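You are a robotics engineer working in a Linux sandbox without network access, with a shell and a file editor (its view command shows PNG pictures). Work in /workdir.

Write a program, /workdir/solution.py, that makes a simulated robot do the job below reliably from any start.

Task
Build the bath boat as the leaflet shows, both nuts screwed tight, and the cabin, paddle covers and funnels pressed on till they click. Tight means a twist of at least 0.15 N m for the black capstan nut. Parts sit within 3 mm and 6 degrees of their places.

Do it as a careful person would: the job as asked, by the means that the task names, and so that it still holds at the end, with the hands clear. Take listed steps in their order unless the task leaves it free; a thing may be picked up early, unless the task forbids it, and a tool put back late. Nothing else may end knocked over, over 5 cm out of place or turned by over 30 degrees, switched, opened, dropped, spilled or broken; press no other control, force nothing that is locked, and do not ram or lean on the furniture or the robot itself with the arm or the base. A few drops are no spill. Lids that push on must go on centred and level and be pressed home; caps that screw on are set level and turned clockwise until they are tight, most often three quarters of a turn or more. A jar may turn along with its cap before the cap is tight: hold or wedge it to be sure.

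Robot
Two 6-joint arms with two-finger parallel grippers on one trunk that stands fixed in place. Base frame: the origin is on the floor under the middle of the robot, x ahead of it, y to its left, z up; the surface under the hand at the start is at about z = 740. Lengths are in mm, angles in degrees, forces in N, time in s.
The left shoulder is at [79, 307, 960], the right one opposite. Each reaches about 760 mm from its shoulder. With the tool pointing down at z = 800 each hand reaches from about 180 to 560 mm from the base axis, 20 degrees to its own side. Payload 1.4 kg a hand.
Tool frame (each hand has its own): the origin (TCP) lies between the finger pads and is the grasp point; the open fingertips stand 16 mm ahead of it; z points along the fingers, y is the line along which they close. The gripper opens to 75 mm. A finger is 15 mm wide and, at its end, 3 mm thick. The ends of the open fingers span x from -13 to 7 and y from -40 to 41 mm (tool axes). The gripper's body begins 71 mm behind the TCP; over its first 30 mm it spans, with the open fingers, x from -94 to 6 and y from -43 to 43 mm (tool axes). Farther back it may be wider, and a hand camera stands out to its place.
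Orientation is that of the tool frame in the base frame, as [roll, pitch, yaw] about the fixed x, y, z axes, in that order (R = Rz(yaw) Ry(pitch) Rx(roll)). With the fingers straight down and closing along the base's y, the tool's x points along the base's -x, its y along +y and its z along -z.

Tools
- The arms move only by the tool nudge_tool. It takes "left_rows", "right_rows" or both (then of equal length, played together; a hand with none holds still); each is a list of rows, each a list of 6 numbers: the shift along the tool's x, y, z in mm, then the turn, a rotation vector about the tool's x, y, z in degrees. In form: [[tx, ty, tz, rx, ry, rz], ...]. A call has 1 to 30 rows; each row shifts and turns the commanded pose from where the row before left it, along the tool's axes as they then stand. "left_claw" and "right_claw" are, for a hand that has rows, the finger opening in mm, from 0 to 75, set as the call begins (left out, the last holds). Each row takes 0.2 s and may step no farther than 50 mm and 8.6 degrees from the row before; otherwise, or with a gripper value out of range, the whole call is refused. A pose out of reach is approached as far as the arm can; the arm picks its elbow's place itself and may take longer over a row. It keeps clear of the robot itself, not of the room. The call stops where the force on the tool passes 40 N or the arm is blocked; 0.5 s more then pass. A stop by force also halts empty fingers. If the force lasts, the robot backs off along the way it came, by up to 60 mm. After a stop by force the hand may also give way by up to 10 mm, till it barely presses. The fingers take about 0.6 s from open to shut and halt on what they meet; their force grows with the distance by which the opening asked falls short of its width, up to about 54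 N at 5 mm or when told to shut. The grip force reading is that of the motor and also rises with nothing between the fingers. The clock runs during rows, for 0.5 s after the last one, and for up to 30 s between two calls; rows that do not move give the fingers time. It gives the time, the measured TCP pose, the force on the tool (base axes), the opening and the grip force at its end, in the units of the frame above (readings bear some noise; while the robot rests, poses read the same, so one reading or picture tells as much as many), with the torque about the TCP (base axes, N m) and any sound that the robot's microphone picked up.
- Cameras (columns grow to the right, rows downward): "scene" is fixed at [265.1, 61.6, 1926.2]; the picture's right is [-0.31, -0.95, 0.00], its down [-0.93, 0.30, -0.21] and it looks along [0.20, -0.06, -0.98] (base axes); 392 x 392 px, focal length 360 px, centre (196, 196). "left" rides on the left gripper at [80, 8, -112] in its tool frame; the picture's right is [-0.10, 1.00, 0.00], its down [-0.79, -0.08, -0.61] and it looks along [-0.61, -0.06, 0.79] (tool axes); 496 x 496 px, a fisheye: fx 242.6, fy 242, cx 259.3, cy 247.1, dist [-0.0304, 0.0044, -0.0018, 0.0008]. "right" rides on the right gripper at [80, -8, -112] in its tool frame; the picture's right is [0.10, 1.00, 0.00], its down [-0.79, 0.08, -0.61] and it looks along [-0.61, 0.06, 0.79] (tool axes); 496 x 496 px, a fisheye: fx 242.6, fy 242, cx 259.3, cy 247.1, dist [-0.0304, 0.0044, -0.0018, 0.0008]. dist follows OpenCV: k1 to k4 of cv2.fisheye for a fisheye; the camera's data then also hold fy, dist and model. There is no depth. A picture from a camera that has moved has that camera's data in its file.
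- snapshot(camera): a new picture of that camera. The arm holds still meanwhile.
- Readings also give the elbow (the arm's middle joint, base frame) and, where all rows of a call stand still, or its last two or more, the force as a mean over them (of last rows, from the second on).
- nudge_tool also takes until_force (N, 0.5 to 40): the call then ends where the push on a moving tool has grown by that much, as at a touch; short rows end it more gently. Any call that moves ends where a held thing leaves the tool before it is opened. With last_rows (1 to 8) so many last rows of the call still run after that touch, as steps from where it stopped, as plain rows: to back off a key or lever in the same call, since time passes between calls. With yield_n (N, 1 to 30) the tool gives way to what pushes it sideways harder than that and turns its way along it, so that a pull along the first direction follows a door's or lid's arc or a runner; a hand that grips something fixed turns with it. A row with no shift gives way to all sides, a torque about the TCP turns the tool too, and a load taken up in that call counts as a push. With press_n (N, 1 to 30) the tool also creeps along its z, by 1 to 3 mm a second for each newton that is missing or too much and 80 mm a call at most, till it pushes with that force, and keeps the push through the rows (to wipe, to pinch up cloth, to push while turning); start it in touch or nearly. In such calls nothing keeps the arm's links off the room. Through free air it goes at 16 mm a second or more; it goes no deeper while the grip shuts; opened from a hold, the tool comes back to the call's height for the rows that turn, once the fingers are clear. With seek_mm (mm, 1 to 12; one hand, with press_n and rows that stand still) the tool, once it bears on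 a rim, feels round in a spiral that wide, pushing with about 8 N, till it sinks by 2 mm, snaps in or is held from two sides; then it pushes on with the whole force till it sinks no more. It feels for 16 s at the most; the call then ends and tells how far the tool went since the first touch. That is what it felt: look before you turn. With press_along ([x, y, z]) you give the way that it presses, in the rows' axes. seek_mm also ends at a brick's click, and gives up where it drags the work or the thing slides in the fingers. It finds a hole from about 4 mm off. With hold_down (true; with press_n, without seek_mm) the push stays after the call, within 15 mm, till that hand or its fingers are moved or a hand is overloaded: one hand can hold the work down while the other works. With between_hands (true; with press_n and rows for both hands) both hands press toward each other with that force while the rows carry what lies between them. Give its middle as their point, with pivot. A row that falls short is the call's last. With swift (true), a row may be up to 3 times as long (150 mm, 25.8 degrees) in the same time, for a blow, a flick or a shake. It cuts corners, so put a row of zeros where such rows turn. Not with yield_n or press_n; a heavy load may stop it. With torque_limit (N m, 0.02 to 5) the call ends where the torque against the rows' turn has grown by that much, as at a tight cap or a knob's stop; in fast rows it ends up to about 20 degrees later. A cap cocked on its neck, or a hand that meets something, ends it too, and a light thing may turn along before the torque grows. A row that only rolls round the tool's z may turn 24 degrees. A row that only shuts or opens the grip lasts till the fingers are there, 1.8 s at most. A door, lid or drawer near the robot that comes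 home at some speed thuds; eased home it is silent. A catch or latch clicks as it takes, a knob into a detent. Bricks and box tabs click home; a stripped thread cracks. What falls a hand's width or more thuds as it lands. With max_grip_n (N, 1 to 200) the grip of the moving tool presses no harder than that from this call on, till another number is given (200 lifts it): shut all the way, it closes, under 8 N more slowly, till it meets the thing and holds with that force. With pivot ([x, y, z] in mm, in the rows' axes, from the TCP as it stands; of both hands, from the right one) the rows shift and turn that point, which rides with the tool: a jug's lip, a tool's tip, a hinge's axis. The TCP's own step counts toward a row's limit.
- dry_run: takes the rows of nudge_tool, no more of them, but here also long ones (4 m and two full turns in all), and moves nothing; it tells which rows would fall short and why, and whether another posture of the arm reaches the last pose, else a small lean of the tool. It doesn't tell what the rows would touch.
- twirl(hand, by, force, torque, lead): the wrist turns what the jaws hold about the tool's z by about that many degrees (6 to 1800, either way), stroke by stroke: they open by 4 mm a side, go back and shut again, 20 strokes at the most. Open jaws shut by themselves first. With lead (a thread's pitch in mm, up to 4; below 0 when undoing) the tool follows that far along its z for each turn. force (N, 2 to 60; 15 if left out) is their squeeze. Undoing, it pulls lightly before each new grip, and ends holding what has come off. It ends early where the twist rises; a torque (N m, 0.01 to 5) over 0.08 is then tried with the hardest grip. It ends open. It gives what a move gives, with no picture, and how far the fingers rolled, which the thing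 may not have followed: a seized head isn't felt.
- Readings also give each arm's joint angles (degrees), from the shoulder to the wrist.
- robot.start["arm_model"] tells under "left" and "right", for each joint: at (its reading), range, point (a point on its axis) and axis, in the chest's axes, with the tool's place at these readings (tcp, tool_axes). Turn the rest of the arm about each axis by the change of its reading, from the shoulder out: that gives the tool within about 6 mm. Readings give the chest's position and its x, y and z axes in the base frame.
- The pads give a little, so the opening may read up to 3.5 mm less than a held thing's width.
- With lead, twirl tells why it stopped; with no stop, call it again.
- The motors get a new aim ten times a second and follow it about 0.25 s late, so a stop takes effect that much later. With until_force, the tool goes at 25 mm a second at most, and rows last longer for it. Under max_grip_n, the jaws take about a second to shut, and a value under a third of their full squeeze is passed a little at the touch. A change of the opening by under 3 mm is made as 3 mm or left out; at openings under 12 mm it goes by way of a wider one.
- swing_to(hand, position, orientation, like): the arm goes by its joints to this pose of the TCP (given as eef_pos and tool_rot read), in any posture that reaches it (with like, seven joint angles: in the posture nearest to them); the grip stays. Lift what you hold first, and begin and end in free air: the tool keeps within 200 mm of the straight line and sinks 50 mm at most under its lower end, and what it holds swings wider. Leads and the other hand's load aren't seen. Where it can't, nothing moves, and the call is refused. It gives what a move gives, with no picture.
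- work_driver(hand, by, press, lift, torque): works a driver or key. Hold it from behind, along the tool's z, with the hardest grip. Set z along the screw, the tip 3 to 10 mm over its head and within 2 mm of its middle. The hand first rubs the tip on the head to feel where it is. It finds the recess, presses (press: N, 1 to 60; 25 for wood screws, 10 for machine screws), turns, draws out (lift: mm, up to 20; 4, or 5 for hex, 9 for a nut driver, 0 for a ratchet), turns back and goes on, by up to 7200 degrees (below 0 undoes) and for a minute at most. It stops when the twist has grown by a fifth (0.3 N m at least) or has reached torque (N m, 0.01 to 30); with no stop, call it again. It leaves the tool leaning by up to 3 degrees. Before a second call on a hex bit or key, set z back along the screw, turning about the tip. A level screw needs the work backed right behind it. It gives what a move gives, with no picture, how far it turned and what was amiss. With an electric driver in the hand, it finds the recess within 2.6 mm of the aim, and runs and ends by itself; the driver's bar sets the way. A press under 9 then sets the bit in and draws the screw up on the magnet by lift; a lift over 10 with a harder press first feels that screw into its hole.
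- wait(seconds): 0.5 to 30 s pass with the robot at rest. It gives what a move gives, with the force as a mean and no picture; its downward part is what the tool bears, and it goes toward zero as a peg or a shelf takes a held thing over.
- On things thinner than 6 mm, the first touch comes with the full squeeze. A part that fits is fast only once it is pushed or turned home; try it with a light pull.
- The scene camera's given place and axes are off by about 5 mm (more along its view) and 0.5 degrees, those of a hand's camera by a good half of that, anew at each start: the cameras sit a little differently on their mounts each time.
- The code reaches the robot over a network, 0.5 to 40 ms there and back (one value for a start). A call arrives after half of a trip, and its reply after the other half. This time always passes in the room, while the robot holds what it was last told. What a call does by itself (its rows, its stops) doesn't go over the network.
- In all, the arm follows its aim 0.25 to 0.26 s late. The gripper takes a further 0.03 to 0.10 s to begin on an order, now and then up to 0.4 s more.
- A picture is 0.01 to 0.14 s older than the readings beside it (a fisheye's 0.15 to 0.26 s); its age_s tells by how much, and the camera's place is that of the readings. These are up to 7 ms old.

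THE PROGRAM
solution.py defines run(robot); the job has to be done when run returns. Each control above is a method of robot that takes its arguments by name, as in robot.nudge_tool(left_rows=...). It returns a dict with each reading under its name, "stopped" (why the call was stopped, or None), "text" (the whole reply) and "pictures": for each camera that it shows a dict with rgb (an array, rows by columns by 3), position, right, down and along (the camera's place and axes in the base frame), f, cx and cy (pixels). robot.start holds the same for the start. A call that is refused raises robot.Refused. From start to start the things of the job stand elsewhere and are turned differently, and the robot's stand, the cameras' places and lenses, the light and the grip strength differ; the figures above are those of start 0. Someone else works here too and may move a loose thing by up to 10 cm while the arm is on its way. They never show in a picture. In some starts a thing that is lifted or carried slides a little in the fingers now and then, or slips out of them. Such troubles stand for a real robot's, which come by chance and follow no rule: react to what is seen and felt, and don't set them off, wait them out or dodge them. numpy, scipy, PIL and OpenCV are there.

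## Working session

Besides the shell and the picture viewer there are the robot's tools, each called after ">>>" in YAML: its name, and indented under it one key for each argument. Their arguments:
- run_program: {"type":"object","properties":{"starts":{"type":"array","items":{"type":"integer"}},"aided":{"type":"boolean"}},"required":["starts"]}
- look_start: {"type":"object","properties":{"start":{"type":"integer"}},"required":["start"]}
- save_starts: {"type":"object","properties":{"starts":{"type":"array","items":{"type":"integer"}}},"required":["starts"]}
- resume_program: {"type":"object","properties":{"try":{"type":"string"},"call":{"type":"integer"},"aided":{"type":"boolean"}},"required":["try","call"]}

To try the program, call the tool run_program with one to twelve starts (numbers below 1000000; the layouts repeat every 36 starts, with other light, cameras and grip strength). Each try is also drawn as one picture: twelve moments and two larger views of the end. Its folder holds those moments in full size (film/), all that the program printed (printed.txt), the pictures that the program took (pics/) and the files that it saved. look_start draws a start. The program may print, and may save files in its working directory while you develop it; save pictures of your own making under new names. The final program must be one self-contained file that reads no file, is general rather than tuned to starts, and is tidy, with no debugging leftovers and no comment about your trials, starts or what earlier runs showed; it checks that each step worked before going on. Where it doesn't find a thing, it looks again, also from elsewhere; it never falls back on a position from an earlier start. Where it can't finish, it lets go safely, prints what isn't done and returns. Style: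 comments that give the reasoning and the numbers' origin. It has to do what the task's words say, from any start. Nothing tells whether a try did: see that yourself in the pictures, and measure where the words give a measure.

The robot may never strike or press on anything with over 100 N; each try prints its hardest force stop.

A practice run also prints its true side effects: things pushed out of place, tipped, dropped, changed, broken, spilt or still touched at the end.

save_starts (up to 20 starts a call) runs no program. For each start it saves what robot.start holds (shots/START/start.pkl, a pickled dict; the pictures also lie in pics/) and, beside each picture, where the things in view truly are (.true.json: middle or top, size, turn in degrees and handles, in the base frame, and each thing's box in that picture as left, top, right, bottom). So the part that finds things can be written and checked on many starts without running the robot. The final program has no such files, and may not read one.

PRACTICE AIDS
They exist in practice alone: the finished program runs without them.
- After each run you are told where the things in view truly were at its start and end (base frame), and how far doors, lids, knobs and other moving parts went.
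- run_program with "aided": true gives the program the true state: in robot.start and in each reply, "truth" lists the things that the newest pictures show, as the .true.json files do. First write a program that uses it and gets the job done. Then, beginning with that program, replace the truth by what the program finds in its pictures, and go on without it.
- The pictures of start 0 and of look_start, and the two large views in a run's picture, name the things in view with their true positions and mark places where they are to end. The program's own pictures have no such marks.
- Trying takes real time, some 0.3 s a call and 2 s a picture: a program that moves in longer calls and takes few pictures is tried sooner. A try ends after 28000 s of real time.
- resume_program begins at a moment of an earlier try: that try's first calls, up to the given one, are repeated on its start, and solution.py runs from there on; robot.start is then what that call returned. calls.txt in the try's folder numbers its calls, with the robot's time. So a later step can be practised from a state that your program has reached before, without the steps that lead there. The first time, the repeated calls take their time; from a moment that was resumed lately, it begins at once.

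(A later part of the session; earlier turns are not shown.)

```bash
cd /workdir && cat src/d_arm.py src/e_world.py
```

```text
from a_geometry import *

# ----------------------------------------------------------------------- arm
# Link lengths and joint ranges are those of robot.start["arm_model"]. The joints are yaw, shoulder,
# elbow, wrist pitch, wrist yaw and roll, with the right arm's signs for both arms.

UPPER_ARM, FOREARM, CRANK, WRIST = 264.0, 252.2, 13.76, 74.0
WRIST_TO_TCP = np.array([44.0, 0.0, 166.0])
DOWN = np.diag([-1.0, 1.0, -1.0])
# Inside the ranges by some degrees; the elbow also keeps off straight, and off folding the hand onto the arm.
LOWEST, HIGHEST = np.array([-100, -40, 22, -85, 8, -115]), np.array([100, 112, 148, 85, 172, 115])
STIFFNESS = np.array([1.4, 1.4, 1.4, 0.175, 0.175, 0.175])   # N m per degree: the readings while pressing
YAW_PLAY = 0.17   # degrees by which the arm trails its yaw motor, as the hand's camera shows
PARKED = np.array([0.0, -8, 95, 80, 90, 0])


class Setback(Exception):
    """A step didn't come out as planned; the caller looks again and starts it anew."""


class Arm:
    """One arm. Joint readings are called q; pose() and the moves use true poses, by way of the calibration."""

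    def __init__(self, robot, side):
        self.robot, self.side, self.sign = robot, side, 1 if side == 'left' else -1
        model, chest = robot.start['arm_model'][side], np.array(robot.start['chest position'])
        self.shoulder = chest + [model['point'][0][0], model['point'][0][1], model['point'][1][2]]
        # Six joint offsets, then the sag of the links in degrees per 100 mm of lever; the World refines them.
        self.calibration = np.array([0, 0, 0, 0, 0, 0, 0.1, 0.3, 0.4, 0.8, 1.2])
        self.base = np.array([0, 0, 0, 0, -0.9, 0.0])   # the twist by which the whole arm stands off, at the shoulder
        self.wobble = np.zeros(6)   # what the calibration leaves unexplained at the present pose
        self.lag = np.array([[0.3, 0.7, 0.5, 0.55, 0.45, 0.3]] * 2)   # friction's dead band, backward and forward
        self.play, self.travelled, self.held, self.heard = 0.0, 0.0, None, ''
        self.q = self.inverse(self.read_pose(robot.start))
        self.read(robot.start)
        self.command = self.q
        picture = robot.start['pictures'][side]
        axes = Rotation.from_matrix(np.c_[picture['right'], picture['down'], picture['along']]).as_matrix()
        self.mount = inv(self.read_pose(robot.start)) @ frame(axes, picture['position'])

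    # ---- kinematics

    def chain(self, q):
        """The tool's pose, and a point on and the direction of each joint's axis."""
        Z, pitch = about(2, q[..., 0]), q[..., 1] + q[..., 2] + q[..., 3]
        points = [self.shoulder + 0 * Z[..., 0], self.shoulder + 20 * Z[..., 0]]
        for length, angle in ((UPPER_ARM, q[..., 1]), (FOREARM, q[..., 1] + q[..., 2] - CRANK), (WRIST, pitch)):
            points.append(points[-1] + length * (Z @ about(1, angle))[..., 2])
        wrist = Z @ about(1, pitch)
        R = wrist @ about(0, q[..., 4] - 90) @ about(2, q[..., 5])
        axes = [Z[..., 2], Z[..., 1], Z[..., 1], Z[..., 1], wrist[..., 0], R[..., 2]]
        return frame(R, points[-1] + R @ WRIST_TO_TCP), np.stack(points + points[-1:], -2), np.stack(axes, -2)

    def forward(self, q):
        return self.chain(q)[0]

    def inverse(self, T):
        """Joints for a pose or a stack of poses. Out of reach, the elbow comes out straight."""
        R = T[..., :3, :3]
        W = T[..., :3, 3] - R @ WRIST_TO_TCP - self.shoulder
        yaw = np.arctan2(W[..., 1], W[..., 0]) / RAD
        R = about(2, -yaw) @ R
        pitch = np.arctan2(R[..., 0, 2], R[..., 2, 2]) % (2 * np.pi)
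        out, up = np.hypot(W[..., 0], W[..., 1]) - 20 - WRIST * np.sin(pitch), W[..., 2] - WRIST * np.cos(pitch)
        bend = np.arccos(np.clip((out ** 2 + up ** 2 - UPPER_ARM ** 2 - FOREARM ** 2) / (2 * UPPER_ARM * FOREARM), -1, 1))
        shoulder = (np.arctan2(out, up) - np.arctan2(FOREARM * np.sin(bend), UPPER_ARM + FOREARM * np.cos(bend))) / RAD
        elbow = bend / RAD + CRANK
        return np.stack([yaw, shoulder, elbow, pitch / RAD - shoulder - elbow, 90 - np.arcsin(R[..., 1, 2].clip(-1, 1)) / RAD,
                         np.arctan2(R[..., 1, 0], R[..., 1, 1]) / RAD], -1)

    def jacobian(self, q, point=None):
        """The twist of the TCP (or of a point that rides with the tool) per degree of each joint."""
        T, points, axes = self.chain(q)
        return np.vstack([cross(axes, (T[:3, 3] if point is None else point) - points).T * RAD, axes.T])

    def error_terms(self, q):
        """The matrix that turns the calibration into true minus read joint angles."""
        T, points, axes = self.chain(q)
        hand = T[..., :3, 3] - T[..., :3, :3] @ [44.0, 0, 120]
        moments = -cross(axes, hand[..., None, :] - points)[..., 2] / 100
        terms = np.zeros(q.shape + (11,))
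        terms[..., :6] = np.eye(6)
        terms[..., 1, 7] = UPPER_ARM * np.sin(q[..., 1] * RAD) / 100
        for joint, column in ((1, 6), (2, 8), (3, 9), (4, 10)):
            terms[..., joint, column] = moments[..., joint]
        return terms

    def true_joints(self, q):
        return q + self.error_terms(q) @ self.calibration

    def footing(self):
        return twisted(shift(*self.shoulder), self.base) @ shift(*-self.shoulder)

    def pose_at(self, q):
        return self.footing() @ self.forward(self.true_joints(q))

    def joints_for(self, T):
        """The readings at which the tool truly is at T."""
        true = self.inverse(inv(self.footing()) @ T)
        q = true - self.error_terms(true) @ self.calibration
        return true - self.error_terms(q) @ self.calibration

    @staticmethod
    def margin(q):
        return np.minimum(q - LOWEST, HIGHEST - q).min(-1)

    def pose(self):
        return twisted(self.pose_at(self.q + self.play * np.eye(6)[0]), self.wobble)

    # ---- calls

    def read_pose(self, reply):
        return frame(Rotation.from_euler('xyz', reply[self.side + '_tool_rot'], degrees=True).as_matrix(),
                     reply[self.side + '_eef_pos'])

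    def read(self, reply):
        q = self.inverse(self.read_pose(reply))
        self.play = np.clip(self.play - (q - self.q)[0], -YAW_PLAY, YAW_PLAY)
        self.travelled += np.abs(q - self.q).max()
        self.q, self.opening, self.reply = q, reply[self.side + '_grip_width'], reply
        self.force = np.array(reply.get(self.side + '_mean force', reply[self.side + '_force']))

    def swing(self, q):
        """Go by the joints. This sets the commanded pose outright, so it also brings my copy of it in step."""
        T = self.forward(q)
        self.read(self.robot.swing_to(hand=self.side, position=T[:3, 3].tolist(),
                                      orientation=Rotation.from_matrix(T[:3, :3]).as_euler('xyz', degrees=True).tolist()))
        self.command = self.q if self.reply['stopped'] else q

    def follow(self, path, claw=None, speed=1.0, rest=2, **options):
        """Lead the command through a list of joint angles. Raises Setback if the robot cuts the call short.

        The arm trails by 0.25 s and a picture is as old again, so the last rows stand still.
        """
        steps = [self.command]
        for q in list(path) + list(path[-1:]) * rest:
            a, n = steps[-1], 1
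            while True:
                part = a + (q - a) * np.linspace(0, 1, n + 1)[:, None]
                T = self.forward(part)
                far = np.linalg.norm(np.diff(T[:, :3, 3], axis=0), axis=1).max() / 48
                turned = np.arccos(np.clip(((T[1:, :3, :3] * T[:-1, :3, :3]).sum((1, 2)).min() - 1) / 2, -1, 1)) / RAD / 8.3
                if max(far, turned) <= speed:
                    break
                n = max(n + 1, int(n * max(far, turned) / speed))
            steps += list(part[1:])
        T = self.forward(np.array(steps))
        rows = [np.r_[D[:3, 3], rotvec(D)].tolist() for D in (inv(a) @ b for a, b in zip(T, T[1:]))]
        if claw is not None:
            options[self.side + '_claw'] = float(np.clip(claw, 0, 75))
        for i in range(0, len(rows), 30):
            self.read(self.robot.nudge_tool(**{self.side + '_rows': rows[i:i + 30]}, **options))
            self.command = steps[min(i + 30, len(rows))]
            if self.reply['stopped']:
                self.command = self.q
                raise Setback(self.reply['stopped'])
            if 'as far as the arm can' in self.reply['text']:
                self.swing(self.q)
                raise Setback('the arm fell short')
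        lead = self.command - self.q
        if np.abs(np.array(steps)[:, 0] - self.q[0]).max() > 2:   # after a long way the last direction decides
            self.play = -YAW_PLAY * np.clip(lead[0] / 0.15, -1, 1)

    def grip(self, opening, **options):
        self.follow([self.command], claw=opening, rest=1, **options)

    # ---- moves

    def aim(self, T):
        """Like joints_for, but allowing for the wobble and the yaw's play: for goals close by."""
        q = self.joints_for(twisted(T, -self.wobble))
        way = q[0] - self.q[0] - self.play
        q[0] -= self.play if abs(way) < 0.04 else -YAW_PLAY * np.sign(way)
        return q

    def step_to(self, T, point=None, slack=0.15, learn=True, **options):
        """One straight move. Each joint that has to move is led by its dead band; the others are left alone."""
        here = self.pose()
        twist = twist_to(here, T)
        n = int(max(np.linalg.norm(twist[:3]) / 12, np.linalg.norm(twist[3:]) / 4)) + 1
        path = [self.aim(twisted(here, twist * (i + 1) / n)) for i in range(n)]
        if self.margin(np.array(path)).min() < -3:
            raise Setback('out of reach')
        worth = np.maximum(np.linalg.norm(self.jacobian(self.q, point)[:3], axis=0), 1.5)   # mm per degree
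        start, before, lead, commands = self.q, self.q, self.command - self.q, []
        for q in path:
            moves = np.abs(q - before) * worth > slack
            lead = np.where(moves, np.where(q > before, self.lag[1], -self.lag[0]), lead)
            before = np.where(moves, q, before)
            commands.append(before + lead)
        self.follow(commands, **options)
        if learn:   # a joint that was told to move ends at the edge of its dead band
            for j in np.flatnonzero(before != start):
                way = int(lead[j] > 0)
                seen = (self.command - self.q)[j] * np.sign(lead[j])
                self.lag[way, j] = np.clip(0.25 * self.lag[way, j] + 0.75 * seen, 0.1, 1.5)

    def settle(self, T, tolerance=1.0, point=(0, 0, 10), turn_tolerance=1.0, tries=5):
        """Bring the tool to T, judged at a point given in the tool's frame."""
        goal = apply(T, point)
        for _ in range(tries):
            here = self.pose()
            miss = apply(here, point) - goal
            if (np.linalg.norm(miss * [1, 1, 0.6]) < tolerance
                    and np.linalg.norm(twist_to(here, T)[3:]) < turn_tolerance):
                return
            self.step_to(T, goal, slack=0.4 * tolerance)
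from b_parts import *
from c_vision import *
from d_arm import *

# --------------------------------------------------------------------- world


class World:
    """A Kalman filter over the arms' calibration and the poses of all things.

    Every outline that is fitted in a picture refines the thing's pose and the arm's calibration
    together. The state is kept in the arms and things themselves; here lives its covariance.
    """

    WOBBLE = np.array([0.9, 0.9, 0.8, 0.2, 0.2, 0.2])        # what the arm model leaves over
    FIT_ERROR = np.array([0.15, 0.15, 0.4, 0.35, 0.35, 0.2])  # what blur and shading do to a fit, camera axes

    def __init__(self, robot, things):
        self.robot, self.things = robot, things
        self.arms = [Arm(robot, side) for side in ('left', 'right')]
        spread = []
        for arm in self.arms:   # per arm: calibration, base, camera mount, wobble
            arm.states = np.split(len(spread) + np.arange(29), [11, 17, 23])
            spread += [1.5, 1.5, 1.5, 2.5, 2.5, 3.5, 0.2, 0.3, 0.3, 0.4, 0.5, 6, 6, 1, 0.4, 0.4, 0,
                       2.5, 2.5, 2.5, 0.2, 0.2, 0.2, *self.WOBBLE]
        for thing in things:
            thing.states = len(spread) + np.arange(6)
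            spread += [0.0] * 6
        self.P = np.diag(np.square(spread))
        self.fingers, self.table = {}, {'left': TABLE_RGB, 'right': TABLE_RGB}

    # ---- bookkeeping

    def place(self, thing, T, spread, holder=None, pivot=None):
        """Set a thing's pose afresh, with the spread of its twist."""
        thing.T, thing.holder = T, holder
        self.P[thing.states] = self.P[:, thing.states] = 0
        self.loosen(thing, spread, pivot)

    def loosen(self, thing, spread, pivot=None):
        """Allow for a twist about the pivot, or about the thing's middle."""
        G = lever(thing.T[:3, 3] - (apply(thing.T, thing.shape.middle) if pivot is None else pivot)) * spread
        self.P[np.ix_(thing.states, thing.states)] += G @ G.T

    def tie(self, thing, base, T, spread):
        """Set a thing's pose to one that shares the errors of the thing it sits on."""
        thing.T, thing.holder = T, None
        G = lever(T[:3, 3] - base.T[:3, 3])
        self.P[thing.states] = G @ self.P[base.states]
        self.P[:, thing.states] = self.P[:, base.states] @ G.T
        self.loosen(thing, spread)

    def jostle(self, things, mm, degrees):
        """Allow for these things having slid on the table as one."""
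        G = np.zeros((len(self.P), 6))
        for thing in things:
            G[thing.states] = lever(thing.T[:3, 3] - things[0].T[:3, 3]) * [mm, mm, 0, 0, 0, degrees]
        self.P += G @ G.T

    def correct(self, change):
        for arm in self.arms:
            calibration, base, mount, wobble = (change[states] for states in arm.states)
            arm.calibration, arm.base, arm.wobble = arm.calibration + calibration, arm.base + base, arm.wobble + wobble
            arm.mount = twisted(arm.mount, mount)
        for thing in self.things:
            if thing.T is not None:
                thing.T = twisted(thing.T, change[thing.states])

    # ---- seeing

    def look(self, arm):
        picture = Picture(self.robot.snapshot(camera=arm.side)['pictures'][arm.side], self.table[arm.side])
        self.table[arm.side] = picture.table
        opening = round(arm.opening)
        if opening not in self.fingers:
            self.fingers[opening] = hand_shapes(opening)
        picture.arm, picture.fingers, picture.q, picture.play = arm, self.fingers[opening], arm.q, arm.play
        self.renew_wobble(arm)
        picture.T = arm.pose() @ arm.mount
        return picture

    def renew_wobble(self, arm):
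        """The wobble is forgotten over some five degrees of joint travel."""
        kept, states = min(np.exp(-arm.travelled / 5), 0.95), arm.states[3]
        arm.wobble, arm.travelled = arm.wobble * kept, 0.0
        self.P[states] *= kept
        self.P[:, states] *= kept
        self.P[states, states] += (1 - kept ** 2) * self.WOBBLE ** 2

    def review(self, pictures, things):
        """Go through earlier pictures again, as if the arms stood where they took them."""
        now = [(arm.q, arm.play) for arm in self.arms]
        for picture in pictures:
            arm = picture.arm
            arm.q, arm.play, arm.travelled = picture.q, picture.play, np.inf
            self.renew_wobble(arm)
            picture.T = arm.pose() @ arm.mount
            for thing in things:
                self.observe(picture, thing)
        for arm, stand in zip(self.arms, now):
            (arm.q, arm.play), arm.travelled = stand, np.inf
            self.renew_wobble(arm)

    def bodies(self, picture, without=None):
        """All that may hide something in a picture, with poses in the camera's frame."""
        tool, base = inv(picture.arm.mount), inv(picture.T)
        return [(picture.fingers, tool), (HAND_BODY, tool)] + [
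            (thing.shape, base @ thing.pose()) for thing in self.things if thing.T is not None and thing is not without]

    def sensitivity(self, arm, thing, T):
        """How the pose T of a thing in the arm's camera changes with the state. No thing: the fingers."""
        H, tool, to_camera = np.zeros((6, len(self.P))), arm.pose(), inv(arm.mount)
        place = apply(arm.mount, T[:3, 3])
        calibration, base, mount, wobble = arm.states
        H[:, mount] = -both(to_camera) @ lever(place - arm.mount[:3, 3])
        if thing is not None and thing.holder is arm:
            H[:, thing.states] = both(to_camera)
        elif thing is not None:
            H[:, thing.states] = both(to_camera @ inv(tool))
            H[:, wobble] = -H[:, thing.states] @ lever(tool[:3, :3] @ place)
            H[:, base] = H[:, wobble] @ lever(tool[:3, 3] - arm.shoulder)
            H[:, calibration] = H[:, wobble] @ arm.jacobian(arm.true_joints(arm.q)) @ arm.error_terms(arm.q)
        return H

    def doubt(self, picture, T):
        """The covariance of where a known pose T appears in the picture, as far as it is due to the arm."""
        probe = self.things[0]
        H = self.sensitivity(picture.arm, probe, inv(picture.T) @ T)
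        H[:, probe.states] = 0
        return H @ self.P @ H.T + np.diag(self.FIT_ERROR ** 2)

    def observe(self, picture, thing=None, enough=0.5):
        """Fit a thing (or the fingers) in the newest picture and learn from it. Returns the fit, if it is good."""
        arm = picture.arm
        if thing is None:
            shape, T, others = picture.fingers, inv(arm.mount), [(HAND_BODY, inv(arm.mount))]
        else:
            shape, T, others = thing.shape, inv(picture.T) @ thing.pose(), self.bodies(picture, thing)
        H = self.sensitivity(arm, thing, T)
        S = H @ self.P @ H.T + np.diag(self.FIT_ERROR ** 2)
        fit = search_pose(picture, shape, T, S, others)
        self.last = fit
        if fit.score < enough or fit.support < 0.4 * enough or fit.length < 25:
            return None
        prior = np.linalg.inv(S)
        gain = self.P @ H.T @ prior
        self.correct(gain @ twist_to(T, fit.T))
        self.P -= gain @ (S - np.linalg.inv(prior + fit.information)) @ gain.T
        self.P = (self.P + self.P.T) / 2
        picture.T = arm.pose() @ arm.mount
        return fit
```

```bash
cd /workdir && cat src/f_search.py src/g_motion.py
```

```text
from e_world import *

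# ------------------------------------------------------------------- finding

LYING = np.array([4, 4, 0.2, 0.3, 0.3, 5])   # the spread of a pose on the table that isn't refined yet


def hand_mask(picture):
    """The pixels that the hand itself hides, or that lie outside the fisheye's circle."""
    if 'hand' not in picture.maps:
        steps = np.arange(0, picture.size, 4) + 1.5
        pixels = np.stack(np.meshgrid(steps, steps), -1).reshape(-1, 2)
        tool = inv(picture.arm.mount)
        hidden = np.isfinite(cast_scene([(picture.fingers, tool), (HAND_BODY, tool)], picture.rays(pixels))[0])
        hidden = (hidden | ~picture.shows(pixels, 2)).reshape(len(steps), -1).astype(np.uint8)
        picture.maps['hand'] = cv2.resize(cv2.dilate(hidden, np.ones((3, 3))), (picture.size,) * 2,
                                          interpolation=cv2.INTER_NEAREST) > 0
    return picture.maps['hand']


def patches(picture, thing):
    """The places where a patch of the thing's colours suggests that it lies."""
    like = np.max([picture.likeness(colour) for colour in thing.colours], axis=0)
    mask = ((like > 0.5) & (like > picture.likeness(TABLE)) & ~hand_mask(picture)).astype(np.uint8)
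    mask = cv2.morphologyEx(mask, cv2.MORPH_CLOSE, np.ones((3, 3)))
    count, labels, stats, centres = cv2.connectedComponentsWithStats(mask)
    height = apply(thing.stands[-1], thing.shape.middle)[2]
    side = np.sort(thing.shape.high - thing.shape.low)
    places = []
    for i in np.argsort(-stats[1:, 4]) + 1:
        place = picture.on_plane(centres[i], TABLE_Z + height)
        distance = np.linalg.norm(place - picture.T[:3, 3])
        area = stats[i, 4] * (distance / picture.focal[0]) ** 2
        if stats[i, 4] >= 8 and distance < 750 and thing.least < area < 2 * side[1] * side[2]:
            places.append(place)
    return places


def region_match(picture, thing, T, reach):
    """Paint the thing at pose T and slide that over the picture by up to reach mm.

    Returns a score (1: every pixel has its colour and none of them lies just outside) and the pose.
    """
    shape, seen = thing.shape, inv(picture.T) @ T
    pixels = picture.project(apply(seen, shape.corners))
    step = max(1.0, np.ptp(pixels, axis=0).max() / 48)
    slide = int(reach * picture.focal[0] / np.linalg.norm(apply(seen, shape.middle)) / step) + 1
    columns, rows = (np.arange(a - (3 + slide) * step, b + (3 + slide) * step, step) for a, b in zip(pixels.min(0), pixels.max(0)))
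    grid = np.stack(np.meshgrid(columns, rows), -1)
    inner = grid[slide:-slide, slide:-slide]
    painted = cast_scene([(shape, seen)], picture.rays(inner.reshape(-1, 2)), picture.T[2, :3])[1].reshape(inner.shape[:2])
    solid = painted != UNKNOWN
    known = picture.shows(grid, 1) & (picture.sample(grid, hand_mask(picture).astype(np.float32)) < 0.5)
    around = (cv2.dilate(solid.astype(np.uint8), np.ones((5, 5))) > 0) & ~solid
    table = picture.sample(grid, picture.likeness(TABLE))

    def correlate(values, template):
        return cv2.matchTemplate((values * known).astype(np.float32), template.astype(np.float32), cv2.TM_CCORR)

    colours = set(painted[solid]) - {GLARE, SHADED}
    if not colours:
        return 0.0, T
    like = {colour: picture.sample(grid, picture.likeness(colour)) for colour in colours}
    total = sum(correlate(like[colour] - 0.5 * table, painted == colour) for colour in colours)
    total = total - correlate(np.max([like[colour] for colour in colours], axis=0) * (1 - table), around)
    total /= np.isin(painted, list(colours)).sum()
    row, column = np.unravel_index(np.argmax(total), total.shape)
    middle = apply(T, shape.middle)
    pixel = picture.project(apply(seen, shape.middle)) + step * (np.array([column, row]) - slide)
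    return float(total[row, column]), shift(*(picture.on_plane(pixel, middle[2]) - middle)) @ T


def in_view(picture, place, radius):
    """How well a picture shows a ball: the share of it that is clear, over the square of its distance in m."""
    around = place + radius * np.array([[0, 0, 0], [1, 0, 0], [-1, 0, 0], [0, 1, 0], [0, -1, 0], [0.7, 0.7, 0], [-0.7, 0.7, 0],
                                        [0.7, -0.7, 0], [-0.7, -0.7, 0]])
    pixels = picture.project(apply(inv(picture.T), around))
    clear = picture.shows(pixels) & (picture.sample(pixels, hand_mask(picture).astype(np.float32)) < 0.5)
    return clear.mean() ** 4 / (np.linalg.norm(place - picture.T[:3, 3]) / 1000) ** 2


def guess_pose(world, picture, thing, place):
    """Try every way in which the thing could lie at a place. Returns the best score and pose."""
    guesses = []
    for rest in thing.stands:
        span = 360 if rest[2, 2] < 0.99 else 360 / thing.folds if thing.folds else 1
        for yaw in np.arange(0, span, 15):
            T = shift(place[0], place[1], TABLE_Z) @ turn(z=yaw) @ rest
            guesses.append(region_match(picture, thing, T, 8 + 0.5 * thing.shape.radius))
    guesses.sort(key=lambda guess: -guess[0])
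    return [lay(world, picture, thing, T) for score, T in guesses[:4] if score > max(0.2, 0.7 * guesses[0][0])]


def sightings(world, pictures, thing, allowed=lambda place: True):
    """All that looks like the thing in these pictures, as (score, pose), the best first.

    What lies on the table shows at the same place from everywhere; the leaflet's drawings don't.
    """
    places = np.array([place for picture in pictures for place in patches(picture, thing) if allowed(place)]).reshape(-1, 3)
    found, size = [], 12 + 0.6 * thing.shape.radius
    for _ in range(12):
        if len(places) == 0:
            break
        near = np.linalg.norm(places[:, None] - places, axis=2) < size
        group = near[np.argmax(near.sum(1))]
        place, places = np.median(places[group], axis=0), places[~group]
        quality = np.array([in_view(picture, place, 0.8 * thing.shape.radius) for picture in pictures])
        views = [pictures[i] for i in np.argsort(-quality)[:4] if quality[i] >= 0.25 * quality.max()]
        if group.sum() < 0.5 * len(views):
            continue
        options = []
        for view in views[:2]:
            for score, T in guess_pose(world, view, thing, place):
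                regions = [region_match(picture, thing, T, 10)[0] for picture in views]
                options.append((score * np.clip(np.mean(regions) / 0.65, 0, 1), T))
            if max([score for score, T in options], default=0) > 0.55 or not options:
                break
        if options:
            found.append(max(options, key=lambda option: option[0]))
    return sorted(found, key=lambda option: -option[0])


def lay(world, picture, thing, T):
    """Refine a guess of a thing lying on the table. Returns a score and the pose."""
    seen = inv(picture.T) @ T
    G = both(inv(picture.T)) @ lever(T[:3, 3] - apply(T, thing.shape.middle)) * [3, 3, 0.3, 0.3, 0.3, 6]
    covariance = G @ G.T + world.doubt(picture, T)
    fit = search_pose(picture, thing.shape, seen, covariance, world.bodies(picture, thing)[:2])
    return (fit.score + fit.support) / 2, picture.T @ fit.T


def laid_flat(thing, T):
    """The pose nearest to T in which the thing rests."""
    def misfit(pose):
        return np.linalg.norm(twist_to(T, pose)[2:])
    options = []
    for rest in thing.stands:
        for S in thing.symmetries:
            M = T[:3, :3] @ (rest @ S)[:3, :3].T
            yaw = heading((M[0, 0] + M[1, 1], M[1, 0] - M[0, 1]))
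            options.append(shift(*apply(T, thing.shape.middle)[:2], TABLE_Z) @ turn(z=yaw) @ rest @ S)
    return min(options, key=misfit)


def footprint(thing, T):
    return cv2.convexHull(apply(T, thing.shape.corners)[:, :2].astype(np.float32))


def gap_to(outline, place):
    """How far a place lies outside a convex outline (negative: inside)."""
    return -cv2.pointPolygonTest(outline, (float(place[0]), float(place[1])), True)


def assign(world, pictures, things, allowed=lambda place: True):
    """Give each of these things the best of its sightings that no other thing has taken."""
    taken = [footprint(thing, thing.T) for thing in world.things if thing.T is not None and not thing.holder]

    def free(place):
        return allowed(place) and all(gap_to(outline, place) > 3 for outline in taken)
    found = {}
    for thing in things:   # twins share their shape, and so their sightings
        if thing.shape not in found:
            found[thing.shape] = sightings(world, pictures, thing, free)
    options = [(score, thing, T) for thing in things for score, T in found[thing.shape]]
    for score, thing, T in sorted(options, key=lambda option: -option[0]):
        if score > 0.27 and thing.T is None and free(apply(T, thing.shape.middle)):
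            world.place(thing, laid_flat(thing, T), LYING)
            taken.append(footprint(thing, thing.T))
from f_search import *

# -------------------------------------------------------------------- motion

SHELF = 145     # the hand keeps this far ahead, off the shelf under the robot's chest
CELL, CORNER, GRID = 2.0, np.array([100.0, -760.0]), (400, 760)   # the map of the table


def finger_points():
    """Points all over the shut fingers, closest together near their tips."""
    z = np.array([16, 13, 10, 6, 2, -3, -8, -14, -20, -27, -34, -41, -49, -57, -68.0])
    sections = np.array(FINGER)[::-1]
    back, front, thick = (np.interp(z, sections[:, 0], sections[:, k]) for k in (1, 2, 3))
    return np.vstack([np.c_[back + a * (front - back), side * (0.01 + b * thick), z]
                      for side in (1, -1) for a in (0, 0.33, 0.67, 1) for b in (0, 1)])


def body_points():
    """Points on the gripper's body and on its camera, which stands out by 15 mm beyond its lens."""
    def skin(low, high, step):
        grid = np.stack(np.meshgrid(*[np.linspace(a, b, int((b - a) / step) + 2) for a, b in zip(low, high)]), -1).reshape(-1, 3)
        return grid[((grid == low) | (grid == high)).any(1)]
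    camera = apply(shift(80, 0, -112) @ turn(y=-37.7), skin((-17, -28, -25), (17, 28, 5), 20))
    return np.vstack([skin((-94, -46, -205), (8, 46, -71), 30), camera])


FINGER_POINTS, BODY_POINTS = finger_points(), body_points()


def fingers_at(T, opening):
    """The fingers' points for a stack of poses, with one opening or one for each."""
    spread = np.sign(FINGER_POINTS[:, 1:2]) * np.reshape(opening, (-1, 1, 1)) / 2
    return apply(T, FINGER_POINTS) + spread * T[:, None, :3, 1]


def cells(points):
    index = np.rint((points[..., :2] - CORNER) / CELL).astype(int)
    return np.clip(index[..., 0], 0, GRID[0] - 1), np.clip(index[..., 1], 0, GRID[1] - 1)


def grown(image, mm):
    size = 2 * int(mm / CELL) + 1
    return cv2.dilate(image, cv2.getStructuringElement(cv2.MORPH_ELLIPSE, (size, size)))


def convex_region(points):
    mask = np.zeros(GRID, np.uint8)
    return cv2.fillConvexPoly(mask, cv2.convexHull(np.stack(cells(points)[::-1], -1).astype(np.int32)), 1)


def depth_in(mask):
    """How far each cell lies inside a region, in mm."""
    return CELL * cv2.distanceTransform(mask.astype(np.uint8), cv2.DIST_L2, 5)


class Relief:
    """The heights of these things over the table's map; endless outside the room."""

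    def __init__(self, things, room):
        self.height = np.full(GRID, TABLE_Z, np.float32)
        for thing in things:
            i, j = cells(apply(thing.T, thing.shape.corners))
            i, j = np.mgrid[i.min():i.max() + 1, j.min():j.max() + 1].reshape(2, -1)
            eye, R = thing.middle() + 1e5 * UP, thing.T[:3, :3]
            rays = unit(np.c_[CORNER + CELL * np.c_[i, j], 0 * i + TABLE_Z] - eye)
            top = eye[2] + rays[:, 2] * thing.shape.cast(apply(inv(thing.T), eye), rays @ R, UP @ R)[0]
            self.height[i, j] = np.maximum(self.height[i, j], top)
        self.room, self.grown = room, {mm: grown(self.height, mm) for mm in (2, 6, 14)}

    def over(self, points, margin):
        """The least height of each set of points over whatever lies within the margin beside them."""
        return (points[..., 2] - self.grown[margin][cells(points)]).min(-1)

    def admits(self, arm, T):
        """For a stack of poses: whether the gripper's body is clear of things, walls and the other hand."""
        points = apply(T, BODY_POINTS)
        inside = self.room[cells(points)] & (points[..., 0] > SHELF) & (arm.sign * points[..., 1] > -260)
        return inside.all(-1) & (self.over(points, 14) > 5)


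def travel(arm, relief, goal, claw=None):
    """Go to a pose: up as far as the things along the way call for, across by the joints, and down."""
    start, end = arm.q, arm.joints_for(goal)
    count = int(np.abs((end - start) * [1, 1, 1, 1, 1, 0.6]).max() / 3.5) + 2
    T = arm.pose_at(np.linspace(start, end, count))
    points = [apply(T, BODY_POINTS), fingers_at(T, arm.opening)]
    if arm.held:
        points.append(apply(T @ arm.held.T, np.vstack([arm.held.shape.skeleton, arm.held.shape.corners])))
    points = np.concatenate(points, axis=1)
    lowest, lack = points[..., 2].min(1), 20 - relief.over(points, 14)
    lift = np.maximum((lowest + lack).max() - lowest, 0) * (lack.max() > 0)
    T[1:-1, 0, 3] += np.maximum(SHELF + 10 - points[1:-1, :, 0].min(1), 0)

    def upright(pose, height):
        return [raised(pose, h) for h in np.linspace(0, height, int(height / 20) + 2)]
    poses = upright(T[0], lift[0])[1:] + [raised(*pair) for pair in zip(T[1:-1], lift[1:-1])] + upright(T[-1], lift[-1])[::-1]
    arm.follow(np.clip(arm.joints_for(np.array(poses)), LOWEST, HIGHEST), claw, speed=0.7 if arm.held else 1.0)


def viewpoints(arm, target, distance, count=800):
    """Tool poses from which the camera sees the target from that distance, just beyond the fingertips."""
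    pitch, side, roll = np.random.default_rng(0).uniform((130, -30, -100), (200, 30, 100), (count, 3)).T
    R = about(2, heading(target - arm.shoulder) + 0 * roll) @ about(1, pitch) @ about(0, side) @ about(2, roll)
    T = frame(R, target - R @ apply(arm.mount, distance * unit([0, -0.4, 1])))
    return T[arm.margin(arm.joints_for(T)) > 4]
```

```bash
cd /workdir && cat src/h_plan.py src/i_hands.py
```

```text
from g_motion import *

# ------------------------------------------------------------------ planning

BACK_OFF = 50.0    # the hand comes and goes along its fingers over this length
REGRASP = 3.0      # the cost of taking a part once more; a lean of 45 degrees costs 1


class Grips:
    """All the ways to hold a thing: the tool's poses in the thing's frame, the pinches, and what each costs."""

    def __init__(self, thing):
        rows, shape = [], thing.shape
        # Where the pinch lies on the pads: how far behind their tips, how far aside, and the cost of that.
        seats = [(8, 0, 0), (5, 0, 0.3), (2.5, 0, 0.8)]
        if (shape.high - shape.low).min() < 12:   # on a flat thing, leaning fingers only get a corner down to it
            seats += [(2.5, 3.5, 1.2), (2.5, -3.5, 1.2)]
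        approach = frame(None, np.outer(np.arange(-1, 30, 2.5), -UP))
        for middle, axis, width, cost in thing.pinches:
            closing, first = np.eye(3)[axis], -np.eye(3)[0 if axis == 2 else 2]
            signs = (1, -1) if thing.folds == 1 or axis == 2 or any(middle[:2]) else (1,)   # symmetry gives the rest
            angles = (0,) if axis == 2 and not thing.folds else range(0, 360, 10)
            for sign, angle, (depth, aside, extra) in product(signs, angles, seats):
                along = rot(angle * closing) @ first
                T = frame(np.c_[np.cross(sign * closing, along), sign * closing, along], middle) @ shift(aside, 0, depth - 16)
                body = np.abs(apply(T, BODY_POINTS) - shape.middle) - (shape.high - shape.low) / 2
                if body.max(1).min() > 10 and (shape.material(fingers_at(T @ approach, width + 2).reshape(-1, 3)) == UNKNOWN).all():
                    rows.append((T, middle, width, cost + extra))
        self.poses, self.middles, self.widths, self.costs = (np.array(column) for column in zip(*rows))


def hold_costs(arm, relief, T, opening, most_lean=55):
    """What it costs to work at each of a stack of tool poses: infinite where it can't be done."""
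    cost, opening = np.full(len(T), np.inf), np.minimum(opening + np.zeros(len(T)), 75)
    lean = np.arccos(np.clip(-T[:, 2, 2], -1, 1)) / RAD
    tips = T[:, 2, 3] + 16 * T[:, 2, 2] - 6 * np.abs(T[:, 2, 0]) - (opening / 2 + 3) * np.abs(T[:, 2, 1])
    k = np.flatnonzero((lean < most_lean) & (tips > TABLE_Z + 0.8))
    back = T[k] @ shift(z=-BACK_OFF)
    joints = arm.joints_for(np.stack([T[k], back, raised(T[k], 45)]))
    margin = arm.margin(joints).min(0)
    k, back, margin = k[margin > 3], back[margin > 3], margin[margin > 3]
    free = relief.admits(arm, T[k]) & relief.admits(arm, back)
    k, back, margin = k[free], back[free], margin[free]
    points = np.concatenate([fingers_at(pose, opening[k]) for pose in (T[k], (T[k] + back) / 2, back)], axis=1)
    sight = unit(T[k, :3, :3] @ (arm.mount[:3, 3] - [0, 0, 16]))[:, 2]   # the steeper the view, the better it aims
    cost[k] = ((lean[k] / 45) ** 2 + 2 * np.maximum(1 - margin / 20, 0) ** 2 + 2 * (1 - sight) ** 2
               + 0.6 * (relief.over(points, 6) < 0.8) + np.where(relief.over(points, 2) < 0.8, np.inf, 0))
    return cost


def stop_costs(arm, relief, thing, grips, poses, play=14, most_lean=55):
    """For each pose of a thing and each grip: the cost at the best of the poses that look the same, and which that is."""
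    T = (poses[:, None] @ thing.symmetries)[:, :, None] @ grips.poses
    opening = np.broadcast_to(grips.widths + play, T.shape[:3]).ravel()
    cost = hold_costs(arm, relief, T.reshape(-1, 4, 4), opening, most_lean).reshape(T.shape[:3])
    return cost.min(1), cost.argmin(1)


class Table:
    """What is known of the table: the room that the hands may use, and the ground that parts may be laid on."""

    def __init__(self, world, pictures):
        self.world = world
        things = [thing for thing in world.things if thing.T is not None]
        corners = np.vstack([apply(thing.T, thing.shape.corners) for thing in things])
        # The walls look like the table, so they aren't seen. No part lies nearer to one than 95 mm.
        self.room = grown(convex_region(np.vstack([corners] + [arm.shoulder for arm in world.arms])), 80) > 0
        i, j = np.mgrid[2:GRID[0]:4, 2:GRID[1]:4]
        points = np.stack([CORNER[0] + CELL * i, CORNER[1] + CELL * j, 0 * i + TABLE_Z], -1).reshape(-1, 3)
        votes, count = np.zeros((2, len(points)))
        for picture in pictures:
            P = apply(inv(picture.T), points)
            pixels, distance = picture.project(P), np.linalg.norm(P, axis=1)
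            k = np.flatnonzero(picture.shows(pixels) & (distance < 600))
            k = k[~np.isfinite(cast_scene(world.bodies(picture), unit(P[k]))[0])]
            lit = picture.sample(pixels[k], picture.raw).mean(-1) > 0.72 * picture.table.mean()   # the floor is darker
            votes[k] += lit * picture.sample(pixels[k], picture.likeness(TABLE)) / distance[k] ** 2
            count[k] += 1 / distance[k] ** 2
        bare, other = (np.kron(x.reshape(i.shape), np.ones((4, 4))) > 0 for x in (votes > 0.5 * count, votes < 0.5 * count))
        covered = grown((Relief(things, self.room).height > TABLE_Z).astype(np.uint8), 24) > 0
        ground = bare | (convex_region(corners) > 0) & (covered | ~other)
        ground = cv2.morphologyEx(ground.astype(np.uint8), cv2.MORPH_CLOSE, np.ones((13, 13)))
        self.ground = (ground > 0) & (depth_in(self.room) > 40)
        self.reserved = np.zeros(GRID, bool)   # where the boat is to be built

    def relief(self, without=None):
        return Relief([thing for thing in self.world.things
                       if thing.T is not None and not thing.holder and thing is not without], self.room)

    def stages(self, thing, relief):
        """Poses in which a thing can be laid down, at some twenty roomy places within easy reach."""
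        space = depth_in(self.ground & ~self.reserved & (relief.height <= TABLE_Z))
        turned = np.array([turn(z=yaw) @ rest for rest in thing.rests for yaw in
                           np.arange(0, 360 if thing.folds or rest[2, 2] < 0.99 else 1, 15 if thing.shape.radius > 100 else 30)])
        outlines = apply(turned, thing.shape.skeleton)[..., :2]
        i, j = np.nonzero(space[::6, ::6] > 20)
        places = CORNER + 6 * CELL * np.c_[i, j]
        gaps = np.array([space[cells(place + outlines)].min(1) for place in places]).reshape(len(places), len(turned))
        far = np.array([np.linalg.norm(places - arm.shoulder[:2], axis=1) for arm in self.world.arms])
        cost = (np.abs(far.min(0) - 370) + 0.3 * far.max(0)) / 100 - np.minimum(gaps, 45).mean(1) / 15
        chosen, poses = [], []
        for k in np.argsort(cost):
            if gaps[k].max() > 12 and len(chosen) < 22 and (np.linalg.norm(places[chosen] - places[k], axis=1) > 55).all():
                chosen.append(k)
                poses += list(shift(*places[k], TABLE_Z) @ turned[gaps[k] > 12])
        return np.array(poses).reshape(-1, 4, 4)

    def berth(self, hull, fixed):
        """Where to build the boat, and what lies in the way there.

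        The nuts need an upright hand, which reaches about 460 mm from its shoulder; leaning, it reaches 600 with ease.
        """
        others = [thing for thing in self.world.things if thing is not hull and thing.T is not None]
        distances = [depth_in(Relief([thing], self.room).height <= TABLE_Z) for thing in others]
        support = depth_in(self.ground)
        x, y = np.mgrid[-184:151:8, -32:33:8].reshape(2, -1)
        body = np.c_[x, y, 0 * x][(np.abs(y) < np.interp(x, [-151, -150, 85, 150], [9, 37, 37, 2]))]
        envelope = np.vstack([body] + [(x, y, 0) for x in (-40, -25, -10, 5, 20) for y in (-56, -44, 44, 56)])
        x, y, yaw = np.mgrid[370:501:8, -108:109:12, -30:31:6].reshape(3, -1)
        T = frame(about(2, yaw + 90 * np.sign(hull.T[1, 0])), np.c_[x, y, 0 * x + TABLE_Z])
        T = np.concatenate([hull.T[None], T])
        moved = np.arange(len(T)) > 0
        points = apply(T, [(x, 0, 0) for x in (*POSTS, -10, -166, 112)])[..., :2]
        left, right = (np.linalg.norm(points - arm.shoulder[:2], axis=2) for arm in self.world.arms)

        def excess(value, limit, scale):
            return (np.maximum(value - limit, 0) / scale) ** 2
        cost = (excess(np.minimum(left, right)[:, :2], 405, 22).sum(1) + excess(np.maximum(left, right)[:, 2], 440, 70)
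                + excess(right[:, 3:], 560, 50).sum(1) + excess(-points[..., 0].min(1), -330, 25) + 2.0 * moved
                + excess(-points[:, 2, 0], -392, 10)
                + excess(-support[cells(apply(T, body))].min(1), -22, 6) * moved)
        gaps = np.array([distance[cells(apply(T, envelope))].min(1) for distance in distances])
        blocking = gaps < np.where(moved, 20, 10)
        cost += np.array([50 if thing in fixed else 1.5 for thing in others]) @ blocking
        best = np.argmin(cost)
        self.reserved = grown(convex_region(apply(T[best], envelope)), 24) > 0
        return T[best] if best else None, [thing for thing, blocks in zip(others, blocking[:, best]) if blocks and thing not in fixed]


class Route:
    """The cheapest way for a thing to its goal, with either arm, laying it down and taking it anew where that pays.

    Without a goal, any free place on the table will do.
    """

    def __init__(self, table, thing, grips, goal=None, most_lean=55):
        self.thing, self.grips, self.goal, self.most_lean = thing, grips, goal, most_lean
        self.arms, self.relief = table.world.arms, table.relief(without=thing)
        self.stages, self.onward = np.zeros((0, 4, 4)), np.zeros(0)
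        # The cost that remains once an arm holds the thing by a grip
        self.remaining = np.array([self.goal_costs(arm, grips)[0] for arm in self.arms])
        if thing.holder or self.first_hold().cost > REGRASP + 1.5:
            self.stages = table.stages(thing, self.relief)
            cost = np.array([self.stage_costs(arm, grips)[0] for arm in self.arms])   # by arm, stage and grip
            for _ in range(3):
                self.onward = (cost + (grips.costs + self.remaining)[:, None]).min((0, 2)) + REGRASP
                self.onward = self.onward if goal is not None else np.zeros(len(self.stages))
                self.remaining = np.minimum(self.remaining, (cost + self.onward[:, None]).min(1, initial=np.inf))

    def goal_costs(self, arm, grips):
        if self.goal is None:
            return np.full((2, len(grips.poses)), np.inf)
        cost, symmetry = stop_costs(arm, self.relief, self.thing, grips, self.goal[None], 8, self.most_lean)
        return 1.5 * cost[0] + grips.costs, symmetry[0]

    def stage_costs(self, arm, grips):
        parts = [stop_costs(arm, self.relief, self.thing, grips, poses) for poses in np.array_split(self.stages, 40)]
        return [np.concatenate(column) for column in zip(*parts)]

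    def first_hold(self):
        """The cheapest way to take the thing where it lies.

        At the edge of the reach the hand can't choose its heading, so a small thing may be taken askew.
        """
        thing, best = self.thing, SimpleNamespace(cost=np.inf)
        for skew in (0, 12, -12, 24, -24, 36, -36) if thing.shape.radius < 60 else (0,):
            T = shift(*thing.middle()) @ turn(z=skew) @ shift(*-thing.middle()) @ thing.T
            for arm, remaining in zip(self.arms, self.remaining):
                cost, symmetry = stop_costs(arm, self.relief, thing, self.grips, T[None], 14 + abs(skew) / 3)
                total = cost[0] + self.grips.costs + remaining + (3 + abs(skew) / 8 if skew else 0)
                k = np.argmin(total)
                if total[k] < best.cost:
                    S = thing.symmetries[symmetry[0, k]]
                    best = SimpleNamespace(cost=total[k], arm=arm, pose=S @ self.grips.poses[k], skew=skew,
                                           middle=apply(S, self.grips.middles[k]), width=self.grips.widths[k])
        return best

    def next_stop(self):
        """For the thing as it is held now: the pose to bring it to, and the symmetry if that is its goal."""
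        thing, arm = self.thing, self.thing.holder
        held = SimpleNamespace(poses=inv(thing.T)[None], widths=np.array([arm.opening + 2]), costs=np.zeros(1))
        cost, symmetry = self.goal_costs(arm, held)
        if len(self.stages):
            costs, symmetries = self.stage_costs(arm, held)
            k = np.argmin(costs[:, 0] + self.onward)
            if costs[k, 0] + self.onward[k] < cost[0]:
                return self.stages[k] @ thing.symmetries[symmetries[k, 0]], None
        if not np.isfinite(cost[0]):
            raise Setback(f'no way to put down the {thing.name}')
        return self.goal @ thing.symmetries[symmetry[0]], thing.symmetries[symmetry[0]]
from h_plan import *

# ------------------------------------------------------------------ handling

SQUEEZE = 30   # N: holds the heaviest part ten times over, and is harmless to hard plastic


class Hands:
    """Takes, lays down and fits parts, aiming by the hand's own camera."""

    def __init__(self, world, table):
        self.world, self.table = world, table

    def see(self, arm, *things):
        """Take a picture and fit these things in it, in this order. Returns those that were found."""
        picture = self.world.look(arm)
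        return [thing for thing in things if self.world.observe(picture, thing)]

    def pick(self, thing, hold):
        arm, world = hold.arm, self.world

        def tool(back):
            middle = apply(thing.T, hold.middle)
            return shift(*middle) @ turn(z=hold.skew) @ shift(*-middle) @ thing.T @ hold.pose @ shift(z=-back)
        travel(arm, self.table.relief(), tool(BACK_OFF), hold.width + 16 + abs(hold.skew) / 3)
        for back in (BACK_OFF, 18):
            arm.settle(tool(back), 3)
            world.jostle([thing], 1.5, 1.5)
            if not self.see(arm, thing):
                raise Setback(f'the {thing.name} is not where it was')
        arm.settle(tool(0), 0.8)
        T = inv(arm.pose()) @ thing.T
        arm.grip(0, max_grip_n=SQUEEZE)
        if not hold.width - 5 < arm.opening < hold.width + 2 + abs(hold.skew) / 3:
            raise Setback(f'the fingers missed the {thing.name}')
        # The fingers centre the pinch between them and turn it square to themselves.
        middle = apply(T, hold.middle)
        closing = T[:3, :3] @ hold.pose[:3, 1]
        square = frame(rot(unit(np.cross(closing, [0, 1, 0])) * angle_between(closing, [0, 1, 0])))
        pinch = middle * [1, 0, 1]
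        world.place(thing, shift(*pinch) @ square @ shift(*-middle) @ T, [1.5, 0.5, 1, 1.5, 3, 1.5], arm, pinch)
        arm.held, arm.pinch, arm.span = thing, pinch, arm.opening
        arm.step_to(raised(arm.pose(), 35), learn=False, speed=0.2)
        self.see(arm, thing)

    def release(self, arm, play):
        thing = arm.held
        T = thing.pose()
        arm.held = None
        self.world.place(thing, T, LYING)
        arm.grip(arm.span + 2 + play)
        arm.step_to(arm.pose() @ shift(z=-BACK_OFF), learn=False, speed=0.25)

    def put_down(self, thing, T):
        arm = thing.holder
        travel(arm, self.table.relief(), raised(T, 20) @ inv(thing.T))
        self.see(arm, thing)
        arm.settle(raised(T, 5) @ inv(thing.T), 1.5)
        arm.step_to(raised(T, -2.5) @ inv(thing.T), learn=False, speed=0.1)
        self.release(arm, 14)
        self.world.place(thing, laid_flat(thing, thing.T), LYING)
        if not self.see(arm, thing):
            raise Setback(f'the {thing.name} is not where it was put')

    def insert(self, thing, slot, base, symmetry, boat):
        arm, world = thing.holder, self.world

        def seat():
            return base.T @ slot.T @ symmetry

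        def tool(height):
            return raised(seat(), height) @ inv(thing.T)

        def offset():
            return thing.pose()[:3, 3] - seat()[:3, 3]
        travel(arm, self.table.relief(), tool(slot.depth + 25))
        world.jostle(boat, 2, 0.7)
        for gap in (25, 8, 3, 3):
            arm.settle(tool(slot.depth + gap), max(0.35, gap / 8), thing.T[:3, 3], 0.3 if gap < 5 else 1)
            self.see(arm, thing, *boat)
            print('   hover', gap, offset(), twist_to(seat(), thing.pose())[3:])
        for attempt in range(4):
            arm.settle(tool(slot.depth + 3), 0.35, thing.T[:3, 3], 0.3)
            print('   aimed', offset())
            arm.step_to(tool(slot.depth - 7), learn=False, speed=0.1)
            print('   down', offset(), arm.force)
            self.see(arm, thing, *boat)
            print('   seen', offset())
            if offset()[2] < slot.depth - 3:
                break
        else:
            raise Setback('does not go in')
        arm.step_to(tool(-5), learn=False, speed=0.1)
        print('   home', offset(), arm.force)
        self.release(arm, 8)
        world.tie(thing, base, seat(), [0.7, 0.7, 1, 1, 1, 1])
        world.jostle(boat + [thing], 1, 0.4)
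        self.see(arm, *boat, thing)
        print('   final', offset(), twist_to(seat(), thing.pose())[3:])
```

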